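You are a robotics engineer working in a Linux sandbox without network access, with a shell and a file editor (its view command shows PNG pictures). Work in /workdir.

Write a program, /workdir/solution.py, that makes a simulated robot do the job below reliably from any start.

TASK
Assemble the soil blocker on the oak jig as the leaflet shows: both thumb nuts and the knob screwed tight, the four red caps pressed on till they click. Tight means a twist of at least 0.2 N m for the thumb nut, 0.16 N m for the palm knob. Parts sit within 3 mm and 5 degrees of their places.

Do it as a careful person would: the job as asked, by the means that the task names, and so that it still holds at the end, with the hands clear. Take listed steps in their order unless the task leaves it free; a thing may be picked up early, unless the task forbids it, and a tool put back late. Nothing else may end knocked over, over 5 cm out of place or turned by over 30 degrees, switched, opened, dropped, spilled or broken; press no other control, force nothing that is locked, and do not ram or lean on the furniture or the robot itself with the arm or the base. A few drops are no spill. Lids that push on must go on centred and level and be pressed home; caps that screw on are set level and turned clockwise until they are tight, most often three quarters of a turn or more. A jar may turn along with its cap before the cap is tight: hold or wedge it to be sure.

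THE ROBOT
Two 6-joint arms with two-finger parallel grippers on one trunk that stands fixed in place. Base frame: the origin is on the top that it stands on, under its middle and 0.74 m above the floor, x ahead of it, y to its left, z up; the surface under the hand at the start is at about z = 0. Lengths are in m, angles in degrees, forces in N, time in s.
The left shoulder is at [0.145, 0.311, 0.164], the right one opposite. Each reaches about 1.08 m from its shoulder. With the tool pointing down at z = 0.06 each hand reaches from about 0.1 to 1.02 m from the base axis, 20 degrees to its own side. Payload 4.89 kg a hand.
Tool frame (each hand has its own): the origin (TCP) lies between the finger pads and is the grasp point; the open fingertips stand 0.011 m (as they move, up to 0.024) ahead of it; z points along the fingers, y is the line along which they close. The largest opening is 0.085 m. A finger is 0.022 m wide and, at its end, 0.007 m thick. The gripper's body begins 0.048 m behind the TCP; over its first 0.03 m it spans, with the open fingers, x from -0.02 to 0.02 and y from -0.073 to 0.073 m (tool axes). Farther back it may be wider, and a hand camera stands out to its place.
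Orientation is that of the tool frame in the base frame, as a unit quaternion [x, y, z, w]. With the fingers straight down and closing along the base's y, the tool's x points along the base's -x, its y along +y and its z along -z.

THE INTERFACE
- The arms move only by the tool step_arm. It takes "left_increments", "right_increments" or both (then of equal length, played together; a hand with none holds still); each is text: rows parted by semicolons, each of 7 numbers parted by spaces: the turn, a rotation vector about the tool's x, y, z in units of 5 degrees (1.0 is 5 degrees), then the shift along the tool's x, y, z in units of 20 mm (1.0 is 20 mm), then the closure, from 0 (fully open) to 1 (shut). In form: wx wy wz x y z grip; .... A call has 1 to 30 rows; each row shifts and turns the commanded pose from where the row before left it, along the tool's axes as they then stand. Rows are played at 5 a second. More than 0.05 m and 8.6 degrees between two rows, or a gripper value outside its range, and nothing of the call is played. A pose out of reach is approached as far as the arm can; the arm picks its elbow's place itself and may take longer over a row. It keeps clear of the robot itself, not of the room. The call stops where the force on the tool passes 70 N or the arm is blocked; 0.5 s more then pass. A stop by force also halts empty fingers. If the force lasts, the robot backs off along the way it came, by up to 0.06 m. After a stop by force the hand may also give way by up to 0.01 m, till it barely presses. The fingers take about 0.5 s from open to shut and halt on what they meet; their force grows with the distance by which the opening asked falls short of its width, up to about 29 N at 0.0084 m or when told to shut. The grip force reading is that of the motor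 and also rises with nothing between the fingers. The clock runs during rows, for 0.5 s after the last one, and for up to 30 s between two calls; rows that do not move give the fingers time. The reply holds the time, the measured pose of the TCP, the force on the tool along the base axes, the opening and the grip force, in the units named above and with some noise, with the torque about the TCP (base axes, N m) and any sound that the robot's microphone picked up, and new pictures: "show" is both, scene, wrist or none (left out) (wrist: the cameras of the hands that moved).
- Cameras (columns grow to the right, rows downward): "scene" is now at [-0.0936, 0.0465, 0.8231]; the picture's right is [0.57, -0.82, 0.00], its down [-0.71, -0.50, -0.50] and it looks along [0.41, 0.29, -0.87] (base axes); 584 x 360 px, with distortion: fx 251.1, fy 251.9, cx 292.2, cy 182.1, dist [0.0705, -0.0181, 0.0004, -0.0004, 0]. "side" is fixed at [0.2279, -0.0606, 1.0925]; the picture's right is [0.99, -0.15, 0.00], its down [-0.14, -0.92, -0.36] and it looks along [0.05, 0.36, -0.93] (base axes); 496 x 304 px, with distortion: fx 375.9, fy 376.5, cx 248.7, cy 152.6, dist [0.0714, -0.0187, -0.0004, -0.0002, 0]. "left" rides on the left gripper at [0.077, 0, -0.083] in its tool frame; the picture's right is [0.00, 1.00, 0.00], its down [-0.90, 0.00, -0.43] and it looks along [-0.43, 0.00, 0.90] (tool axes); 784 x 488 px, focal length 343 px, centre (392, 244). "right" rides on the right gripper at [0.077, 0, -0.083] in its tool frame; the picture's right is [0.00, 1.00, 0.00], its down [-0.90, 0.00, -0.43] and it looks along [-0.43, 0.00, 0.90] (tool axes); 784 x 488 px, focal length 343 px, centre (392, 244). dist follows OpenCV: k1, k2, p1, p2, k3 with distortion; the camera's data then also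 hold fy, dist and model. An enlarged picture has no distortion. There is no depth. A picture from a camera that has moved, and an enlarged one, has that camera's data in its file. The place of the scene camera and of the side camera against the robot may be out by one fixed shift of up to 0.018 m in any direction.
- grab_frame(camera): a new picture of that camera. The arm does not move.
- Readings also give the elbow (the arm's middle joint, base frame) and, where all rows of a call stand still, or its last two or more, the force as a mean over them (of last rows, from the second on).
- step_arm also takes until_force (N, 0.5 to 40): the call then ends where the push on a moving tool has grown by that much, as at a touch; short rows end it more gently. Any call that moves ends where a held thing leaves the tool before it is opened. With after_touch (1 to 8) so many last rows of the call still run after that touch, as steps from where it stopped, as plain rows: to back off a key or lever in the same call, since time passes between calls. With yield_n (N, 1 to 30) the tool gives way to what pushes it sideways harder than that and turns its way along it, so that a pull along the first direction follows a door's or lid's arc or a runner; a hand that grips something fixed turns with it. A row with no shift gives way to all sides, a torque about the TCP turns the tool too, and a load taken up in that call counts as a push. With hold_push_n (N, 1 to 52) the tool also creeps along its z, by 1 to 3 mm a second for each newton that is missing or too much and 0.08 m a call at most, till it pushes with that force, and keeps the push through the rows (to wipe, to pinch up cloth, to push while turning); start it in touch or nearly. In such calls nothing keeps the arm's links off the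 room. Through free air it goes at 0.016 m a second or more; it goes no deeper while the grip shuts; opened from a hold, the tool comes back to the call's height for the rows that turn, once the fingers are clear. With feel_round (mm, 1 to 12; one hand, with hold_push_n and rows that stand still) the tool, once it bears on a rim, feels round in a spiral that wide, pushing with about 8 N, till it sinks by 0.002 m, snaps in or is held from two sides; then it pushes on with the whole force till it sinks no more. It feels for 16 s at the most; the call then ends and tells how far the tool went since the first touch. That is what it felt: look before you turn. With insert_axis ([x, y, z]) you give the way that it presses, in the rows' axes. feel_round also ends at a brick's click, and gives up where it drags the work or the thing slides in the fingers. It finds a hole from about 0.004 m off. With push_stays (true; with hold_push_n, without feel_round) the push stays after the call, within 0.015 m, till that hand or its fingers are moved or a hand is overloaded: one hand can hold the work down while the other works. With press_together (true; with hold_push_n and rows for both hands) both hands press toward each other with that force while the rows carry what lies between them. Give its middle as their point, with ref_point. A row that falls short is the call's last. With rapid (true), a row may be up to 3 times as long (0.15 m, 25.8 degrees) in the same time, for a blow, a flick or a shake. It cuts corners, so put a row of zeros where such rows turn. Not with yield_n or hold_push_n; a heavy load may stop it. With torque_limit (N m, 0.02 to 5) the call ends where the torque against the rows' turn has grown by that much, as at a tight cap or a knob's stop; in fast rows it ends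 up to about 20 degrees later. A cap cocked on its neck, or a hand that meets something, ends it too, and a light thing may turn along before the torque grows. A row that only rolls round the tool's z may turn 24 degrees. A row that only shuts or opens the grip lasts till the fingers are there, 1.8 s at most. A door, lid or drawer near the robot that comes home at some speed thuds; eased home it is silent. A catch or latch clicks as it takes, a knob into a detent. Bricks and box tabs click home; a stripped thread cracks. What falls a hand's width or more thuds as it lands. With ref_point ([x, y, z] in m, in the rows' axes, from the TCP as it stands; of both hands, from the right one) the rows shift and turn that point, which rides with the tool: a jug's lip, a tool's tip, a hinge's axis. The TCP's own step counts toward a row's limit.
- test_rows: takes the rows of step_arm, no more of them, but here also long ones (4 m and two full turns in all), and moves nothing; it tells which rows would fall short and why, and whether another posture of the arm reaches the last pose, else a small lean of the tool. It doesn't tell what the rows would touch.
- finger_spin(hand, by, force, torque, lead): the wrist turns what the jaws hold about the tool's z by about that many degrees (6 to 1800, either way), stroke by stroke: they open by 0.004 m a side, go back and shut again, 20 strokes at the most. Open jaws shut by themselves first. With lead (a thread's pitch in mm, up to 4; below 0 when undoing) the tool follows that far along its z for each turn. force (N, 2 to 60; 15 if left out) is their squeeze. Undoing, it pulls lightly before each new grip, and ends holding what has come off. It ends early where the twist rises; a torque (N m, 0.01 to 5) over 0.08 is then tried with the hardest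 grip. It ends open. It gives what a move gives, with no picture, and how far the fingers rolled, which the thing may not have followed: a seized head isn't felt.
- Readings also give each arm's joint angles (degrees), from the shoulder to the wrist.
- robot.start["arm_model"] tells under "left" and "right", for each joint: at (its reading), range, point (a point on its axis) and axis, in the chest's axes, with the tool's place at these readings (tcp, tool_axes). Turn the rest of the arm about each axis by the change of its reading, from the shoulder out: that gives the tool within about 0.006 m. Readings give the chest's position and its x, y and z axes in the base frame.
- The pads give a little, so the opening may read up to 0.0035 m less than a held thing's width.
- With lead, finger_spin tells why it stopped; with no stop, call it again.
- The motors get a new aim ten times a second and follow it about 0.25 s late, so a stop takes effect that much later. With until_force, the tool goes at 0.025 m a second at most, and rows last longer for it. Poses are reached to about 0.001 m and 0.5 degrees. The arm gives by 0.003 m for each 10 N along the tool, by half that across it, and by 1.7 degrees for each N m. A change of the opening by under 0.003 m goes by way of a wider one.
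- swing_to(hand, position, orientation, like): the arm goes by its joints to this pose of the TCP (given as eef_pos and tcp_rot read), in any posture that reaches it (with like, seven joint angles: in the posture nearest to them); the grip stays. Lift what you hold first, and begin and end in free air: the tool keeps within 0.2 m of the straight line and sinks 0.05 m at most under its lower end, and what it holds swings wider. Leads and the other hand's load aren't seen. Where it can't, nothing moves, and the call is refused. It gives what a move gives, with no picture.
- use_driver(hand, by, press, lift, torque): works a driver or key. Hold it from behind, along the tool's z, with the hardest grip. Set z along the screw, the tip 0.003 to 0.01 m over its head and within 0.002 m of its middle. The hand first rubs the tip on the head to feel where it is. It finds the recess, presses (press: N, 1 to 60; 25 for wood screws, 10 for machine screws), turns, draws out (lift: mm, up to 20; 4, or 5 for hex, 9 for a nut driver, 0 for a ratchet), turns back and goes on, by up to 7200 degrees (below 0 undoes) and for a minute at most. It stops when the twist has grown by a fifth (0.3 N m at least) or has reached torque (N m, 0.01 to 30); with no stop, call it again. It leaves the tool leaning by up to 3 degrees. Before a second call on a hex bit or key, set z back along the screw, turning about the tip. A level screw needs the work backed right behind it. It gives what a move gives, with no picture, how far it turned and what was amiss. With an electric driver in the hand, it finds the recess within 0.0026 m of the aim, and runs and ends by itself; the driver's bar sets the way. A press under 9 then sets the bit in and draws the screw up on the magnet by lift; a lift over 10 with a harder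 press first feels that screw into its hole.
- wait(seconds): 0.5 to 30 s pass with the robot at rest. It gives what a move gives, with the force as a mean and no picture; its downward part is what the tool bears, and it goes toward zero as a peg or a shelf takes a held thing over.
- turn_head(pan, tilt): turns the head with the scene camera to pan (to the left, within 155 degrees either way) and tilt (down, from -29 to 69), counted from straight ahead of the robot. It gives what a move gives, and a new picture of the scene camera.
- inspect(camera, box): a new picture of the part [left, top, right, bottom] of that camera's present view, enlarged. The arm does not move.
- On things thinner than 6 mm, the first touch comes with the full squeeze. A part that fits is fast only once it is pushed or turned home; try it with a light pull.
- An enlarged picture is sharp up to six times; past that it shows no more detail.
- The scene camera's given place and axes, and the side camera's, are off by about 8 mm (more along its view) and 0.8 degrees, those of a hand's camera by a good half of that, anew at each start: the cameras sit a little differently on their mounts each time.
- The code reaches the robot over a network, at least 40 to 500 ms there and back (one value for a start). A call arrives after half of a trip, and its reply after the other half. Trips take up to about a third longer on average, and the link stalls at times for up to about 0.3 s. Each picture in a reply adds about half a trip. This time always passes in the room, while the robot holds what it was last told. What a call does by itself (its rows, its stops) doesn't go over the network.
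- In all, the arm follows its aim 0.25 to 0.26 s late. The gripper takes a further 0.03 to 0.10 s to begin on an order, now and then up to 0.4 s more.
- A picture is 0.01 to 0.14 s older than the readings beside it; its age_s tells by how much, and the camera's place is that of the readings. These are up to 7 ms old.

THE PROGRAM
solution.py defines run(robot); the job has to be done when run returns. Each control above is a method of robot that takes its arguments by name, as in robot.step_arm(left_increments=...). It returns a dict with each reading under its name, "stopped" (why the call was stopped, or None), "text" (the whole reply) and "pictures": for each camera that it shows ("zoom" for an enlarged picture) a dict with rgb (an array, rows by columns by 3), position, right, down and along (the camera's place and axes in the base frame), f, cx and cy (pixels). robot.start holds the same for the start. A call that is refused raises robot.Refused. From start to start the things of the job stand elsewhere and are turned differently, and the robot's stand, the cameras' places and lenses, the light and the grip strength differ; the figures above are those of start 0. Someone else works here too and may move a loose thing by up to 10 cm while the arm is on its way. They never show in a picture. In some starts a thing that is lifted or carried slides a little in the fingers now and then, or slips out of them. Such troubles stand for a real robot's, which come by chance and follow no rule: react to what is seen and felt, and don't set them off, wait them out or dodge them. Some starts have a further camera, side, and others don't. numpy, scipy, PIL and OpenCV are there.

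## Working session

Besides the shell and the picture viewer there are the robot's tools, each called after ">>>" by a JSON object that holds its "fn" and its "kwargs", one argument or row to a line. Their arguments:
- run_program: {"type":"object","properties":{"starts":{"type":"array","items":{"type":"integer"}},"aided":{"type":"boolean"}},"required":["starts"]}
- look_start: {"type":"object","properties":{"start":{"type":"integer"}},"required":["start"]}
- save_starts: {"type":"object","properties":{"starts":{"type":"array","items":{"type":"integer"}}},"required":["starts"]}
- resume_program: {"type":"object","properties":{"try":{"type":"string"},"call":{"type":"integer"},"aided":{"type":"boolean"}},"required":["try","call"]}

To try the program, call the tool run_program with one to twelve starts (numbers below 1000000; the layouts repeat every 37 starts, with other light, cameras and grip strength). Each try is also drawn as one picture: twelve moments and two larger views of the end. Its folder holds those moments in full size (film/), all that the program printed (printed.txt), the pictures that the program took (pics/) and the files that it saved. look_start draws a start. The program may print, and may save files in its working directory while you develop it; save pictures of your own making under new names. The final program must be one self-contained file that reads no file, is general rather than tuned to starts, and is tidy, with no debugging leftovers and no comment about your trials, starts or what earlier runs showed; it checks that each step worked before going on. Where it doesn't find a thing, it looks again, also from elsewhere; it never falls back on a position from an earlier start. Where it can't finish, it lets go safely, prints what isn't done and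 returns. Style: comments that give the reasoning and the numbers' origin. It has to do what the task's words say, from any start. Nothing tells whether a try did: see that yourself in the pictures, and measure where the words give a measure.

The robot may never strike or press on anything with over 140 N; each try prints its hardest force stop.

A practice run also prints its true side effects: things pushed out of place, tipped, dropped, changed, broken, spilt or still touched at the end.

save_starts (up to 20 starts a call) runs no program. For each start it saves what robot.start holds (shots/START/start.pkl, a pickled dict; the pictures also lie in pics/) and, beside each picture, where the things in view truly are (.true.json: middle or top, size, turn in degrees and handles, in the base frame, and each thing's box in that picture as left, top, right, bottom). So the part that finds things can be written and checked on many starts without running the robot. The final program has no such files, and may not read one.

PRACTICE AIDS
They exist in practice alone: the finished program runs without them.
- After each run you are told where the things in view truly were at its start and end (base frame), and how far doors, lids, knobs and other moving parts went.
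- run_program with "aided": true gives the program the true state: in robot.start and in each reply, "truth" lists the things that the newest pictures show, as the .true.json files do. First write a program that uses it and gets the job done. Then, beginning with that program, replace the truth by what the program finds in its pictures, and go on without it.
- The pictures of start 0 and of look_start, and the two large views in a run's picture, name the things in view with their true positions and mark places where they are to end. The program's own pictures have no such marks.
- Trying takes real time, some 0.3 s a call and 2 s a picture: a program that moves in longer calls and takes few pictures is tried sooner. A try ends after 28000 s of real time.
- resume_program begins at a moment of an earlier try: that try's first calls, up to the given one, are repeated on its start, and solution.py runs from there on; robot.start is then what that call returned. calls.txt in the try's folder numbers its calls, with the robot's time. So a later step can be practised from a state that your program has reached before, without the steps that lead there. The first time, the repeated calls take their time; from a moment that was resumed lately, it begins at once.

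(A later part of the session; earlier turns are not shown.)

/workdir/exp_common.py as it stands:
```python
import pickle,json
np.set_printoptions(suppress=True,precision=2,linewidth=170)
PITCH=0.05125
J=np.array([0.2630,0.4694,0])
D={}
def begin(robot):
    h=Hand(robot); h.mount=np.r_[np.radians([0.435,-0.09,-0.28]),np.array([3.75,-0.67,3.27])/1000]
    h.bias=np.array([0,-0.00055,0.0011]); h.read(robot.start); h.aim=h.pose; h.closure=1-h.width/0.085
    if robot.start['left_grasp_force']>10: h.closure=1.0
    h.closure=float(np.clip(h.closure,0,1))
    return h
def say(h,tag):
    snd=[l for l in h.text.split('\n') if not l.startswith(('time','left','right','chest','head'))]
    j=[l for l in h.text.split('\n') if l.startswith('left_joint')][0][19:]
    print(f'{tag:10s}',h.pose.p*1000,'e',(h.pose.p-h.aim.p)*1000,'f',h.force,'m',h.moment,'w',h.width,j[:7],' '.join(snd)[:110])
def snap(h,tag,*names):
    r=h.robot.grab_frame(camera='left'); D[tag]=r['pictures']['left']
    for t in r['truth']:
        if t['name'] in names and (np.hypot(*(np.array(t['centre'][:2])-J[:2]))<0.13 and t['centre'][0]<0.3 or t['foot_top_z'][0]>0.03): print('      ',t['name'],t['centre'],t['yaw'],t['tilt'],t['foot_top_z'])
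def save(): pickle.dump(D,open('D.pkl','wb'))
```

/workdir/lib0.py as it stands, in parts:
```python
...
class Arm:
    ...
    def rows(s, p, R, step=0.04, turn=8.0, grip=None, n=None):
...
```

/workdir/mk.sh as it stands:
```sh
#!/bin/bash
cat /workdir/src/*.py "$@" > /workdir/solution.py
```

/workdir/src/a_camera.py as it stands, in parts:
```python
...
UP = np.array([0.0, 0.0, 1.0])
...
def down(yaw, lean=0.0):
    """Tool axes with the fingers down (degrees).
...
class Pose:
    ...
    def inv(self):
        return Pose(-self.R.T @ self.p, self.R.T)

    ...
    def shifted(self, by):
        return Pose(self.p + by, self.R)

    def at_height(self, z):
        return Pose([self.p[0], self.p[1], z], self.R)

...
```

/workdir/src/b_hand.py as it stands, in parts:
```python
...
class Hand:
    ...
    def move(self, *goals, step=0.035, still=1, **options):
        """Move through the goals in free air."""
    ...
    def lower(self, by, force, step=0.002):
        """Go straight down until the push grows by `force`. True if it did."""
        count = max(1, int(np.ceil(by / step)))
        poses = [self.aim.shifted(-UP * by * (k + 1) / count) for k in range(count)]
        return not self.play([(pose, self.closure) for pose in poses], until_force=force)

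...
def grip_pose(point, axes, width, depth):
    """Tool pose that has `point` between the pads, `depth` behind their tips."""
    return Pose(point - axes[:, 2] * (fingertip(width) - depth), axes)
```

>>> {"fn": "run_program", "kwargs": {
  "starts": [0],
  "aided": true
}}

```text
start 0: the program ran to its end; ended at 201 s after 141 calls; force stops 0; side effects: none; picture: runs/010_start0/film.png
truly, at the start (base frame, m): four-cell mould middle [0.494, 0.533, 0.053], turned -89.0 degrees; guide bar middle [0.354, 0.464, 0.019], turned -85.0 degrees; press bar middle [0.414, 0.468, 0.025], turned -85.0 degrees; ejector middle [0.529, 0.319, 0.077], turned -100.0 degrees; spring middle [0.328, 0.198, 0.041], turned 81.0 degrees; ejector middle [0.608, 0.305, 0.077], turned -100.0 degrees; spring middle [0.318, 0.135, 0.041], turned 81.0 degrees; ejector middle [0.515, 0.24, 0.077], turned -100.0 degrees; spring middle [0.384, 0.189, 0.041], turned 81.0 degrees; ejector middle [0.594, 0.226, 0.077], turned -100.0 degrees; spring middle [0.374, 0.126, 0.041], turned 81.0 degrees; push cap middle [0.215, 0.216, 0.016], turned 81.0 degrees; push cap middle [0.205, 0.152, 0.016], turned 81.0 degrees; push cap middle [0.271, 0.207, 0.016], turned 81.0 degrees; push cap middle [0.261, 0.143, 0.016], turned 81.0 degrees; thumb nut middle [0.159, 0.224, 0.015], turned 81.0 degrees
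truly, at the end (base frame, m): four-cell mould middle [0.262, 0.471, 0.073], turned -90.0 degrees; guide bar middle [0.354, 0.464, 0.019], turned -85.0 degrees; press bar middle [0.414, 0.468, 0.025], turned -85.0 degrees; ejector middle [0.263, 0.548, 0.129], turned 180.0 degrees; spring middle [0.328, 0.198, 0.041], turned 81.0 degrees; ejector middle [0.195, 0.454, 0.056], turned 58.0 degrees; spring middle [0.318, 0.135, 0.041], turned 81.0 degrees; ejector middle [0.192, 0.496, 0.054], turned 0.0 degrees; spring middle [0.384, 0.189, 0.041], turned 81.0 degrees; ejector middle [0.333, 0.402, 0.063], turned -40.0 degrees; spring middle [0.374, 0.126, 0.041], turned 81.0 degrees; push cap middle [0.215, 0.216, 0.016], turned 81.0 degrees; push cap middle [0.205, 0.152, 0.016], turned 81.0 degrees; push cap middle [0.271, 0.207, 0.016], turned 81.0 degrees; push cap middle [0.261, 0.143, 0.016], turned 81.0 degrees; thumb nut middle [0.159, 0.224, 0.015], turned 81.0 degrees
] w 0.0079 [-7.2,  
over       [266.3  494.95 233.3 ] e [ 0.89 -0.43 -0.19] f [-0.6  0.9 -0.7] m [ 0.   -0.01  0.01] w 0.0079 [-38.5, 
       ejector [0.263, 0.548, 0.129] 180.0 0 [0.058, 0.2]
       ejector [0.265, 0.496, 0.17] -180.0 0 [0.099, 0.241]
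down       [266.9  494.55 221.4 ] e [ 1.49 -0.83  0.06] f [-0.1  0.8 -0.3] m [ 0.05 -0.02 -0.02] w 0.0079 [-38.5, stopped in row 6 (left hand): the force on the tool changed by as much as was asked; the commanded pose now li
       ejector [0.263, 0.548, 0.129] 180.0 0 [0.058, 0.2]
       ejector [0.193, 0.496, 0.054] 0.0 138 [-0.014, 0.123]
shut       [607.4  306.65 141.1 ] e [-0.31 -1.24  0.42] f [ 1.2 -0.1  0.5] m [0.   0.01 0.01] w 0.008 [-12.4, 
lift       [606.9  307.05 300.  ] e [-0.81 -0.84  0.  ] f [-1.   0.6 -0.3] m [-0.03 -0.02 -0.01] w 0.008 [-12.5, 
over       [267.5  443.65 233.6 ] e [ 0.77 -0.23  0.61] f [-1.   0.3 -0.3] m [-0.02  0.   -0.01] w 0.008 [-30.1, 
       ejector [0.263, 0.548, 0.129] 180.0 0 [0.058, 0.2]
       ejector [0.265, 0.444, 0.17] 180.0 0 [0.099, 0.241]
       ejector [0.193, 0.496, 0.054] 0.0 138 [-0.014, 0.123]
down       [267.   444.45 222.  ] e [ 0.27  0.57 -0.04] f [-1.5 -0.3  0.8] m [-0.02  0.   -0.03] w 0.008 [-30.3, stopped in row 6 (left hand): the force on the tool changed by as much as was asked; the commanded pose now li
       ejector [0.263, 0.548, 0.129] 180.0 0 [0.058, 0.2]
       ejector [0.204, 0.451, 0.091] 27.0 104 [0.048, 0.135]
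       ejector [0.192, 0.496, 0.054] 0.0 138 [-0.014, 0.123]
shut       [593.   230.55 139.1 ] e [-0.81  1.45 -1.58] f [-1.4  0.   0.4] m [0.01 0.02 0.  ] w 0.0078 [-4.7,  
lift       [593.   229.35 299.3 ] e [-0.81  0.25 -0.7 ] f [ 0.9  0.5 -1.2] m [-0.02 -0.02 -0.01] w 0.0078 [-4.6,  
over       [266.7  392.35 233.8 ] e [-0.49  0.7   0.5 ] f [ 0.  -0.8 -0.7] m [ 0.   -0.01  0.01] w 0.0078 [-20.5, 
       ejector [0.263, 0.548, 0.129] 180.0 0 [0.058, 0.2]
       ejector [0.195, 0.446, 0.055] 48.0 139 [-0.02, 0.131]
       ejector [0.192, 0.496, 0.054] 0.0 138 [-0.014, 0.123]
       ejector [0.26, 0.393, 0.172] -178.0 3 [0.1, 0.244]
down       [267.2  392.35 218.4 ] e [ 0.01  0.7  -0.05] f [0.9 0.7 0.4] m [-0.04 -0.02  0.04] w 0.0078 [-20.5, stopped in row 7 (left hand): the force on the tool changed by as much as was asked; the commanded pose now li
       ejector [0.263, 0.548, 0.129] 180.0 0 [0.058, 0.2]
       ejector [0.195, 0.454, 0.056] 58.0 140 [-0.02, 0.131]
       ejector [0.192, 0.496, 0.054] 0.0 138 [-0.014, 0.123]
```

```bash
cd /workdir; head -20 runs/010_start0/printed.txt | cut -c1-130; cat > showD.py <<'E'
import pickle,sys,cv2,numpy as np
D=pickle.load(open(sys.argv[1],'rb')); cols=int(sys.argv[2]); w=int(sys.argv[3])
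idx=[int(a) if a.isdigit() else a for a in sys.argv[4:]] or (list(D) if isinstance(D,dict) else range(len(D)))
ims=[]
for i in idx:
    im=cv2.resize(D[i]['rgb'][...,::-1],(w,w*488//784),interpolation=cv2.INTER_AREA); cv2.putText(im,str(i),(4,18),0,0.6,(255,255,0),2); ims.append(im)
while len(ims)%cols: ims.append(ims[0]*0)
cv2.imwrite('/workdir/v/m1.png',np.vstack([np.hstack(ims[i:i+cols]) for i in range(0,len(ims),cols)]))
E
python3 showD.py runs/010_start0/D.pkl 3 480 m_over m_done e0_at e0_over e0_done e1_down
```

```text
shut       [493.4  530.25  64.7 ] e [-0.62 -0.79  0.51] f [-1.8  0.4  2.8] m [-0.14 -0.12 -0.11] w 0.0541 [-22.7, 
lift       [493.   531.05 164.5 ] e [-1.02  0.01  0.31] f [-0.3  0.2 -4.6] m [-0.02  0.    0.01] w 0.0541 [-22.8, 
       four-cell mould [0.493, 0.534, 0.152] -89.0 0 [0.1, 0.205]
over       [263.   467.95 140.7 ] e [ 0.07 -0.7   0.23] f [-0.6  0.8 -5.6] m [-0.06 -0.02  0.05] w 0.0541 [-33.6, 
       four-cell mould [0.263, 0.47, 0.126] -90.0 0 [0.073, 0.179]
down       [262.2  468.25  98.2 ] e [-0.73 -0.4  23.73] f [ 0.7 -0.8 -4.6] m [-0.06 -0.03  0.04] w 0.0541 [-33.8, 
       four-cell mould [0.262, 0.471, 0.084] -90.0 0 [0.031, 0.137]
       four-cell mould [0.262, 0.471, 0.073] -90.0 0 [0.02, 0.125]
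shut       [527.9  321.25 140.1 ] e [-1.02 -0.53 -0.58] f [-0.3  1.  -0.1] m [-0.02  0.02  0.02] w 0.008 [-16.4, 
lift       [527.3  322.25 300.5 ] e [-1.62  0.47  0.5 ] f [-0.7 -0.2 -0.1] m [ 0.    0.   -0.01] w 0.008 [-16.5, 
over       [266.9  546.05 233.7 ] e [-0.46 -0.54 -0.83] f [-0.3 -0.6 -1.8] m [ 0.02 -0.01 -0.01] w 0.008 [-45.9, 
       ejector [0.264, 0.547, 0.171] -179.0 0 [0.1, 0.242]
down       [266.3  546.35 220.3 ] e [-1.06 -0.24  0.02] f [-0.2  0.1 -1.4] m [-0.02  0.03 -0.01] w 0.008 [-46.1, stopped in row 7 
       ejector [0.263, 0.548, 0.129] 180.0 0 [0.058, 0.2]
shut       [513.8  240.65 140.8 ] e [-1.23 -2.34  0.12] f [ 0.6  0.2 -0.9] m [-0.02 -0.01  0.  ] w 0.0079 [-6.9,  
lift       [513.5  242.85 302.2 ] e [-1.53 -0.14  2.2 ] f [ 0.1 -0.5 -0.8] m [-0.01  0.   -0.01] w 0.0079 [-7.2,  
over       [266.3  494.95 233.3 ] e [ 0.89 -0.43 -0.19] f [-0.6  0.9 -0.7] m [ 0.   -0.01  0.01] w 0.0079 [-38.5, 
       ejector [0.263, 0.548, 0.129] 180.0 0 [0.058, 0.2]
       ejector [0.265, 0.496, 0.17] -180.0 0 [0.099, 0.241]
down       [266.9  494.55 221.4 ] e [ 1.49 -0.83  0.06] f [-0.1  0.8 -0.3] m [ 0.05 -0.02 -0.02] w 0.0079 [-38.5, stopped in row 6
```

View /workdir/v/m1.png

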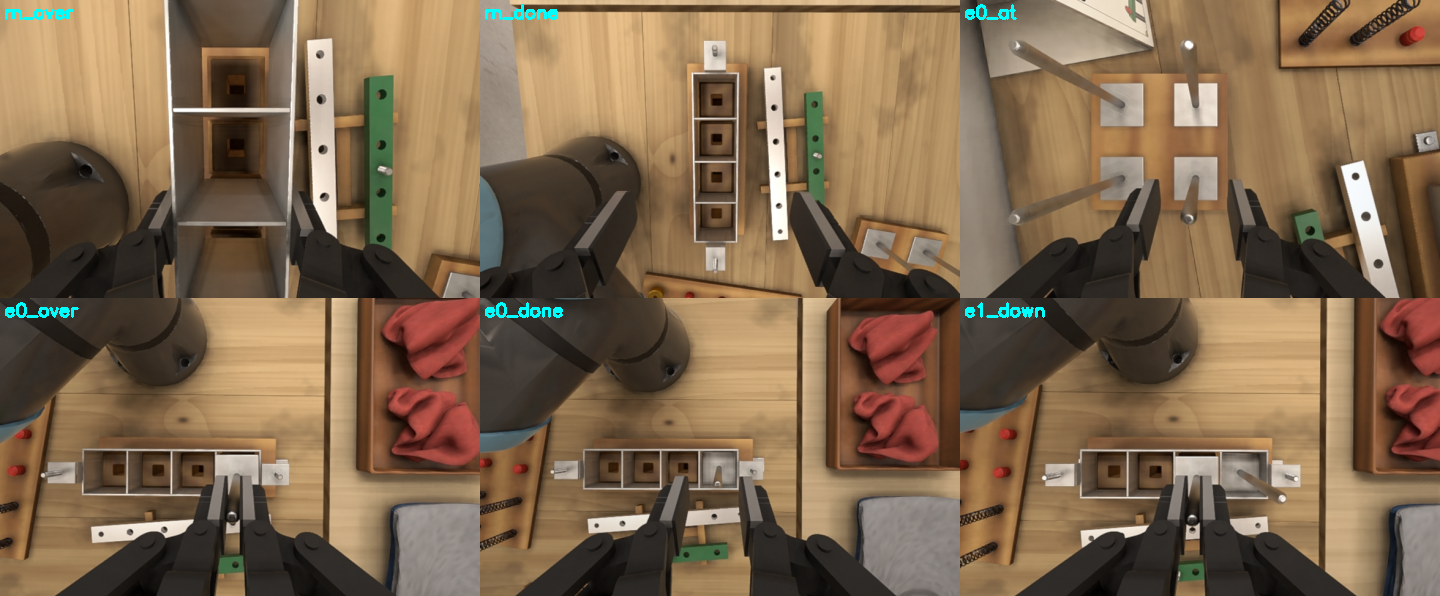

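```bash
cd /workdir; cat > e2.py <<'E'
def run(robot):
    h=begin(robot)
    def test(tag,*goals):
        last=h.aim; rows=[]
        for g in goals:
            s=last.inv()@g; rows.append(' '.join(f'{v:.5f}' for v in (*Rot.from_matrix(s.R).as_rotvec(degrees=True)/5,*s.p/0.02,h.closure))); last=g
        try: r=robot.test_rows(left_increments=';'.join(rows)); print(tag,':',r['text'][:330])
        except robot.Refused as e: print(tag,'refused',e)
    def drop(tag,t):
        test(tag,t.at_height(0.25),*[t.shifted(UP*z) for z in (0.03,0.02,0.01,0.0,-0.01)])
    for yaw,lean in ((-90,18),(-90,12),(-90,8),(90,-18),(90,-10),(90,0)):
        drop(f'mould {yaw} {lean}',grip_pose(J+[0,0,0.085],down(yaw,lean),0.054,0.016))
    drop('guide',grip_pose(J+[0,-PITCH,0.111],down(90,0),0.024,0.004))
    drop('guide pick',grip_pose(np.array([0.345,0.41,0.02]),down(90,0),0.024,0.004))
    for yaw in (25,-15): drop('far nut',grip_pose(J+[0,0.12,0.132],down(yaw,45),0.024,0.011))
    for yaw in (10,-60): drop('near nut',grip_pose(J+[0,-0.12,0.132],down(yaw,45),0.024,0.011))
    drop('near nut v',grip_pose(J+[0,-0.12,0.122],down(90,0),0.024,0.005))
    drop('nut pick',grip_pose(np.array([0.12,0.14,0.025]),down(0,45),0.024,0.011))
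    drop('nut pick',grip_pose(np.array([0.125,0.265,0.025]),down(0,45),0.024,0.011))
    drop('nut pick',grip_pose(np.array([0.125,0.265,0.025]),down(-60,45),0.024,0.011))
    drop('cap pick',grip_pose(np.array([0.18,0.255,0.025]),down(0,28),0.016,0.011))
    drop('cap pick',grip_pose(np.array([0.18,0.255,0.025]),down(-50,28),0.016,0.011))
    t=grip_pose(J+[0,0,0.08],down(-90,18),0.054,0.016)
    h.move(t.at_height(0.25),t.at_height(0.12)); h.lower(0.04,6,0.004); print(h.text)
E
./mk.sh exp_common.py e2.py
```

```text
(no output)
```

>>> {"fn": "run_program", "kwargs": {
  "starts": [0],
  "aided": true
}}

```text
start 0: the program ran to its end; ended at 12 s after 20 calls; force stops 0; side effects: none; picture: runs/011_start0/film.png
truly, at the start (base frame, m): four-cell mould middle [0.494, 0.533, 0.053], turned -89.0 degrees; guide bar middle [0.354, 0.464, 0.019], turned -85.0 degrees; press bar middle [0.414, 0.468, 0.025], turned -85.0 degrees; ejector middle [0.529, 0.319, 0.077], turned -100.0 degrees; spring middle [0.328, 0.198, 0.041], turned 81.0 degrees; ejector middle [0.608, 0.305, 0.077], turned -100.0 degrees; spring middle [0.318, 0.135, 0.041], turned 81.0 degrees; ejector middle [0.515, 0.24, 0.077], turned -100.0 degrees; spring middle [0.384, 0.189, 0.041], turned 81.0 degrees; ejector middle [0.594, 0.226, 0.077], turned -100.0 degrees; spring middle [0.374, 0.126, 0.041], turned 81.0 degrees; push cap middle [0.215, 0.216, 0.016], turned 81.0 degrees; push cap middle [0.205, 0.152, 0.016], turned 81.0 degrees; push cap middle [0.271, 0.207, 0.016], turned 81.0 degrees; push cap middle [0.261, 0.143, 0.016], turned 81.0 degrees; thumb nut middle [0.159, 0.224, 0.015], turned 81.0 degrees
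truly, at the end (base frame, m): four-cell mould middle [0.494, 0.533, 0.053], turned -89.0 degrees; guide bar middle [0.354, 0.464, 0.019], turned -85.0 degrees; press bar middle [0.414, 0.468, 0.025], turned -85.0 degrees; ejector middle [0.529, 0.319, 0.077], turned -100.0 degrees; spring middle [0.328, 0.198, 0.041], turned 81.0 degrees; ejector middle [0.608, 0.305, 0.077], turned -100.0 degrees; spring middle [0.318, 0.135, 0.041], turned 81.0 degrees; ejector middle [0.515, 0.24, 0.077], turned -100.0 degrees; spring middle [0.384, 0.189, 0.041], turned 81.0 degrees; ejector middle [0.594, 0.226, 0.077], turned -100.0 degrees; spring middle [0.374, 0.126, 0.041], turned 81.0 degrees; push cap middle [0.215, 0.216, 0.016], turned 81.0 degrees; push cap middle [0.205, 0.152, 0.016], turned 81.0 degrees; push cap middle [0.271, 0.207, 0.016], turned 81.0 degrees; push cap middle [0.261, 0.143, 0.016], turned 81.0 degrees; thumb nut middle [0.159, 0.224, 0.015], turned 81.0 degrees
e from here; it does with the tool turned by [0.0, 14.0, 5.0] degrees about the base axes)
mould -90 12 : left hand would fall short: row 6 (row 6: the arm would meet the robot's body; short by 0.009 m and 0.0 degrees; no clear posture reaches the last pose from here; it does with the tool turned by [0.0, 15.0, 3.0] degrees about the base axes)
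mould -90 8 : every row is in reach
mould 90 -18 : left hand would fall short: row 5, 6 (row 5: the arm would meet the robot's body; short by 0.008 m and 0.0 degrees; no clear posture reaches the last pose from here; it does with the tool turned by [-15.0, 0.0, 0.0] degrees about the base axes)
mould 90 -10 : left hand would fall short: row 6 (row 6: the arm would meet the robot's body; short by 0.005 m and 0.0 degrees; no clear posture reaches the last pose from here; it does with the tool turned by [-11.0, 10.0, 2.0] degrees about the base axes)
mould 90 0 : every row is in reach
guide : every row is in reach
guide pick : every row is in reach
far nut : every row is in reach
far nut : every row is in reach
near nut : every row is in reach
near nut : every row is in reach
near nut v : every row is in reach
nut pick : every row is in reach
nut pick : left hand would fall short: row 2, 3, 4, 5, 6 (row 2: the arm would meet the robot's body; short by 0.139 m and 0.0 degrees; no clear posture reaches the last pose from here; it does with the tool turned by [0.0, 15.0, 0.0] degrees about the base axes)
nut pick : every row is in reach
cap pick : every row is in reach
cap pick : every row is in reach
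time: 12.0
left_eef_pos: [0.2627, 0.468, 0.0966]
left_tcp_rot: [0.698, 0.698, 0.111, -0.111]
left_contact_force: [-0.2, 0.5, 0.6]
left_moment: [-0.02, -0.01, 0.01]
left_width: 0.085
left_grasp_force: 0.0
left_joint angles: [-33.4, -46.1, 0.0, 158.5, 122.5, 105.0, -124.7]
left_elbow: [-0.1908, 0.2463, 0.4588]
left hand out of reach, approached as far as the arm can: row 7 (row 7: the arm would meet the robot's body; short by 0.004 m and 0.0 degrees)
right_eef_pos: [0.3866, 0.0383, 0.3204]
right_tcp_rot: [0.0, 1.0, 0.0, 0.0]
right_contact_force: [-0.1, -0.2, 0.5]
right_moment: [0.0, -0.02, 0.0]
right_width: 0.0854
right_grasp_force: 0.1
right_joint angles: [40.7, 7.5, 0.0, 85.9, 93.3, 90.0, 40.7]
right_elbow: [0.0953, -0.3759, 0.5839]
left joints allow a turn about the tool's z of: [50.0, -120.0]
chest position: [-0.0, -0.0001, 0.164]
chest axes: [[1.0, 0.0, 0.0], [0.0, 1.0, 0.0], [0.0, 0.0, 1.0]]
head pan, tilt: [35.0, 59.9]
```

```bash
cd /workdir; head -19 runs/011_start0/printed.txt | cut -c1-360
```

```text
mould -90 18 : left hand would fall short: row 5, 6 (row 5: the arm would meet the robot's body; short by 0.008 m and 0.0 degrees; no clear posture reaches the last pose from here; it does with the tool turned by [0.0, 14.0, 5.0] degrees about the base axes)
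mould -90 12 : left hand would fall short: row 6 (row 6: the arm would meet the robot's body; short by 0.009 m and 0.0 degrees; no clear posture reaches the last pose from here; it does with the tool turned by [0.0, 15.0, 3.0] degrees about the base axes)
mould -90 8 : every row is in reach
mould 90 -18 : left hand would fall short: row 5, 6 (row 5: the arm would meet the robot's body; short by 0.008 m and 0.0 degrees; no clear posture reaches the last pose from here; it does with the tool turned by [-15.0, 0.0, 0.0] degrees about the base axes)
mould 90 -10 : left hand would fall short: row 6 (row 6: the arm would meet the robot's body; short by 0.005 m and 0.0 degrees; no clear posture reaches the last pose from here; it does with the tool turned by [-11.0, 10.0, 2.0] degrees about the base axes)
mould 90 0 : every row is in reach
guide : every row is in reach
guide pick : every row is in reach
far nut : every row is in reach
far nut : every row is in reach
near nut : every row is in reach
near nut : every row is in reach
near nut v : every row is in reach
nut pick : every row is in reach
nut pick : left hand would fall short: row 2, 3, 4, 5, 6 (row 2: the arm would meet the robot's body; short by 0.139 m and 0.0 degrees; no clear posture reaches the last pose from here; it does with the tool turned by [0.0, 15.0, 0.0] degrees about the base axes)
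nut pick : every row is in reach
cap pick : every row is in reach
cap pick : every row is in reach
time: 12.0
```

```bash
cd /workdir; ls; cat mk.sh; cat src/0_head.py src/a_camera.py src/b_hand.py
```

```text
ba0.py
dev.py
e1.py
e2.py
exp_common.py
fit1.py
lib0.py
lib1.py
mk.sh
montage.py
pics
runs
shots
showD.py
solution.py
src
start0
t1.py
t2.py
t3.py
t4.py
t5.py
t6.py
v
#!/bin/bash
cat /workdir/src/*.py "$@" > /workdir/solution.py
import itertools

import cv2
import numpy as np
from scipy.ndimage import gaussian_filter1d
from scipy.optimize import least_squares
from scipy.spatial.transform import Rotation as Rot


# ---------------------------------------------------------------- geometry
UP = np.array([0.0, 0.0, 1.0])


def spin(angle):
    """Rotation matrix of a turn about the vertical (radians)."""
    return Rot.from_rotvec(angle * UP).as_matrix()


def down(yaw, lean=0.0):
    """Tool axes with the fingers down (degrees).

    At yaw 0 the fingers close along the base's y and the camera is on the
    robot's side. A positive lean moves the wrist away from the camera's side.
    """
    return spin(np.radians(yaw)) @ Rot.from_euler("y", 180 + lean, degrees=True).as_matrix()


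def wrap(angle, period):
    """The angle of least size that equals this one, given a symmetry period."""
    return (angle + period / 2) % period - period / 2


def unit(v):
    return v / np.maximum(np.linalg.norm(v, axis=-1, keepdims=True), 1e-12)


class Pose:
    """Place p and axes R of a tool or part. A part's z is its upright axis."""

    def __init__(self, p, R=None):
        self.p = np.array(p, float)
        self.R = np.eye(3) if R is None else np.array(R, float)

    def __matmul__(self, other):
        return Pose(self.p + self.R @ other.p, self.R @ other.R)

    def inv(self):
        return Pose(-self.R.T @ self.p, self.R.T)

    def at(self, *point):
        return self.p + self.R @ np.array(point, float)

    def shifted(self, by):
        return Pose(self.p + by, self.R)

    def at_height(self, z):
        return Pose([self.p[0], self.p[1], z], self.R)

    @property
    def yaw(self):
        return np.arctan2(self.R[1, 0], self.R[0, 0])

    @property
    def tilt(self):
        return np.degrees(np.arccos(np.clip(self.R[2, 2], -1, 1)))


# ------------------------------------------------------------------ camera
class View:
    """A hand-camera picture, with the mount's error taken out of its pose."""

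    def __init__(self, picture, mount=np.zeros(6)):
        u, _, vt = np.linalg.svd(np.array([picture[k] for k in ("right", "down", "along")]).T)
        self.given = Pose(picture["position"], u @ vt)
        self.set_mount(mount)
        self.f = picture["f"]
        self.c = np.array([picture["cx"], picture["cy"]]) - 0.5  # to array indices
        self.rgb = np.ascontiguousarray(picture["rgb"])
        # Log brightness makes an edge's strength independent of the lighting.
        self.log = np.log(self.rgb.astype(np.float32) + 12)

    def set_mount(self, mount):
        pose = self.given @ Pose(mount[3:], Rot.from_rotvec(mount[:3]).as_matrix())
        self.p, self.R = pose.p, pose.R

    def depth(self, points):
        return (np.asarray(points) - self.p) @ self.R[:, 2]

    def project(self, points):
        d = (np.asarray(points, float) - self.p) @ self.R
        return self.c + self.f * d[..., :2] / np.maximum(d[..., 2:], 1e-4)

    def ray(self, pixels):
        n = (np.asarray(pixels, float) - self.c) / self.f
        return unit(np.concatenate([n, np.ones_like(n[..., :1])], -1) @ self.R.T)

    def inside(self, pixels, margin=3):
        h, w = self.rgb.shape[:2]
        u, v = pixels[..., 0], pixels[..., 1]
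        return (u > margin) & (u < w - 1 - margin) & (v > margin) & (v < h - 1 - margin)

    def clear_of_fingers(self, pixels):
        """The fingers stay below this slope in the picture at any opening."""
        return (pixels[..., 1] - self.c[1]) / self.f < 0.15

    def sample(self, pixels):
        q = np.clip(pixels, -10, 5000).astype(np.float32)
        return cv2.remap(self.log, q[..., 0], q[..., 1], cv2.INTER_LINEAR,
                         borderMode=cv2.BORDER_REPLICATE)


def calibrate_mount(views):
    """Find how the camera sits on the hand: (turn, shift) in its own axes.

    Rays to one speck of wood grain from two poses meet only if the mount is
    right, so their miss is minimised over all matched specks. Returns the
    mount and the number of matches that agree with it.
    """
    sift = cv2.SIFT_create(nfeatures=2500, contrastThreshold=0.01, enable_precise_upscale=True)
    specks = []
    for view in views:
        grey = cv2.cvtColor(view.rgb, cv2.COLOR_RGB2GRAY)
        mask = np.full(grey.shape, 255, np.uint8)
        mask[295:, :300] = mask[295:, 485:] = 0  # the open fingers
        keys, marks = sift.detectAndCompute(grey, mask)
        pixels = np.array([k.pt for k in keys])
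        specks.append((unit(np.c_[(pixels - view.c) / view.f, np.ones(len(keys))]), marks))
    pairs = []
    for i, j in itertools.combinations(range(len(views)), 2):
        for a, b in cv2.BFMatcher().knnMatch(specks[i][1], specks[j][1], k=2):
            if a.distance < 0.75 * b.distance:
                pairs.append([i, j, *specks[i][0][a.queryIdx], *specks[j][0][a.trainIdx]])
    pairs = np.array(pairs)
    axes = np.array([v.given.R for v in views])
    places = np.array([v.given.p for v in views])

    def rays(mount, which, local):
        k = which.astype(int)
        turned = local @ Rot.from_rotvec(mount[:3]).as_matrix().T
        return places[k] + axes[k] @ mount[3:], np.einsum("nij,nj->ni", axes[k], turned)

    def meet(mount):
        p, a = rays(mount, pairs[:, 0], pairs[:, 2:5])
        q, b = rays(mount, pairs[:, 1], pairs[:, 5:8])
        n = np.cross(a, b)
        sine = np.maximum(np.linalg.norm(n, axis=1), 1e-6)
        s, t = ((np.cross(q - p, d) * n).sum(1) / sine ** 2 for d in (b, a))
        miss = ((q - p) * n).sum(1) / sine / np.hypot(s, t) * views[0].f
        return miss, p[:, 2] + s * a[:, 2], sine

    # An uncorrected mount misses by under 15 px; the work lies near the bench.
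    mount = np.zeros(6)
    miss, height, sine = meet(mount)
    pairs = pairs[(abs(miss) < 15) & (sine > 0.1) & (abs(height - 0.04) < 0.12)]
    for scale in (4.0, 1.5, 0.4):
        mount = least_squares(lambda m: meet(m)[0], mount, loss="cauchy", f_scale=scale,
                              x_scale=1e-3).x
    return mount, int((abs(meet(mount)[0]) < 0.7).sum())


# -------------------------------------------------------------------- hand
# The hand camera in the tool frame, from the robot's data sheet.
CAMERA = Pose([0.0769, 0.0, -0.0827],
              np.array([[0, 1, 0], [-0.9025, 0, -0.4307], [-0.4307, 0, 0.9025]]).T)
FULL_OPEN = 0.085


def fingertip(opening):
    """How far the tips stand ahead of the TCP: 11 mm open, 24 mm shut, on an arc."""
    return np.sqrt(0.0575 ** 2 - (opening / 2 - 0.0057) ** 2) - 0.033


def turn_between(a, b):
    """Rotation vector, in the base's axes, that takes axes a to axes b."""
    return Rot.from_matrix(b @ a.T).as_rotvec()


class Hand:
    """The left hand: moves to poses, feels, and takes calibrated pictures."""

    def __init__(self, robot):
        self.robot = robot
        self.mount = np.zeros(6)
        self.bias = np.zeros(3)  # where the camera's data put the TCP, less its reading
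        self.read(robot.start)
        self.aim = self.pose  # the commanded pose, which rows count from
        self.closure = 0.0

    def read(self, reply):
        self.pose = Pose(reply["left_eef_pos"] + self.bias,
                         Rot.from_quat(reply["left_tcp_rot"]).as_matrix())
        self.force = np.array(reply["left_contact_force"])
        self.moment = np.array(reply["left_moment"])
        self.width = reply["left_width"]
        self.stopped = reply["stopped"]
        self.text = reply["text"]

    def play(self, path, still=0, **options):
        """Go through (pose, closure) points, one row each. False if stopped early."""
        path = list(path) + [path[-1]] * still
        for first in range(0, len(path), 30):
            part, rows, last = path[first:first + 30], [], self.aim
            for pose, closure in part:
                step = last.inv() @ pose
                turn = Rot.from_matrix(step.R).as_rotvec(degrees=True)
                rows.append(" ".join(f"{v:.5f}" for v in (*turn / 5, *step.p / 0.02, closure)))
                last = pose
            self.read(self.robot.step_arm(left_increments=";".join(rows), **options))
            if self.stopped:
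                self.aim = self.nearest_on([self.aim] + [pose for pose, _ in part])
                return False
            self.aim, self.closure = part[-1]
        return True

    def nearest_on(self, poses):
        """After a stop the command rests on the path, as far as the tool got."""
        fine = [between(a, b, t) for a, b in zip(poses, poses[1:]) for t in np.linspace(0, 1, 21)]
        return min(fine, key=lambda q: np.linalg.norm(q.p - self.pose.p)
                   + 0.1 * np.linalg.norm(turn_between(q.R, self.pose.R)))

    def line(self, start, goal, step, turn=7.0):
        """Poses along a straight move that starts and ends gently."""
        rows = max(np.linalg.norm(goal.p - start.p) / step,
                   np.degrees(np.linalg.norm(turn_between(start.R, goal.R))) / turn)
        speed = np.ones(int(np.ceil(rows)) + 2 if rows > 1 else 1)
        speed[[0, -1]] *= 0.4
        return [between(start, goal, t) for t in np.cumsum(speed) / speed.sum()]

    def move(self, *goals, step=0.035, still=1, **options):
        """Move through the goals in free air."""
        poses = []
        for goal in goals:
            poses += self.line(poses[-1] if poses else self.aim, goal, step)
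        done = self.play([(pose, self.closure) for pose in poses], still, **options)
        # The joints stick by about 1 mm and 0.1 degrees; a larger gap means
        # that the command is no longer where it was thought to be.
        if done and (np.linalg.norm(self.pose.p - self.aim.p) > 0.003
                     or np.linalg.norm(turn_between(self.pose.R, self.aim.R)) > 0.007):
            self.aim = self.pose
        return done

    def settle(self, goal, tip=None, within=0.0003):
        """Move to the goal and nudge until a tool point is level-true to `within`.

        Each nudge lets the sticking joints come to rest anew.
        """
        tip = np.zeros(3) if tip is None else tip
        self.move(goal, step=0.02)
        for _ in range(10):
            miss = goal.at(*tip) - self.pose.at(*tip)
            twist = turn_between(self.pose.R, goal.R)
            if np.hypot(*miss[:2]) < within and abs(twist[2]) < 0.0025:
                break
            axes = Rot.from_rotvec(0.6 * twist).as_matrix() @ self.aim.R
            place = self.aim.at(*tip) + 0.7 * miss - axes @ tip
            self.play([(Pose(place, axes), self.closure)])

    def lower(self, by, force, step=0.002):
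        """Go straight down until the push grows by `force`. True if it did."""
        count = max(1, int(np.ceil(by / step)))
        poses = [self.aim.shifted(-UP * by * (k + 1) / count) for k in range(count)]
        return not self.play([(pose, self.closure) for pose in poses], until_force=force)

    def open_to(self, width):
        self.play([(self.aim, 1 - width / FULL_OPEN)])

    def shut(self):
        self.play([(self.aim, 1.0)], still=1)

    def rest(self):
        """Stand still, for a force reading that is a mean."""
        self.read(self.robot.wait(seconds=0.6))

    def look(self):
        return View(self.robot.grab_frame(camera="left")["pictures"]["left"], self.mount)

    def camera(self):
        """Where the camera is now."""
        return self.pose @ CAMERA @ Pose(self.mount[3:], Rot.from_rotvec(self.mount[:3]).as_matrix())

    def look_at(self, points, view):
        """An enlarged picture of these points, which `view` shows from here."""
        pixels = view.project(points)
        low, high = pixels.min(0), pixels.max(0)
        rows, columns = view.rgb.shape[:2]
        size = np.array([columns, rows], float)
        half = size / 2 * np.clip(((high - low) / size).max(), 1 / 6, 1)  # sharp up to 6 times
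        middle = np.clip((low + high) / 2, half, size - half)
        box = [int(v) for v in (*(middle - half), *(middle + half))]
        return View(self.robot.inspect(camera="left", box=box)["pictures"]["zoom"], self.mount)


def between(a, b, t):
    return Pose(a.p + t * (b.p - a.p), Rot.from_rotvec(t * turn_between(a.R, b.R)).as_matrix() @ a.R)


def grip_pose(point, axes, width, depth):
    """Tool pose that has `point` between the pads, `depth` behind their tips."""
    return Pose(point - axes[:, 2] * (fingertip(width) - depth), axes)
```

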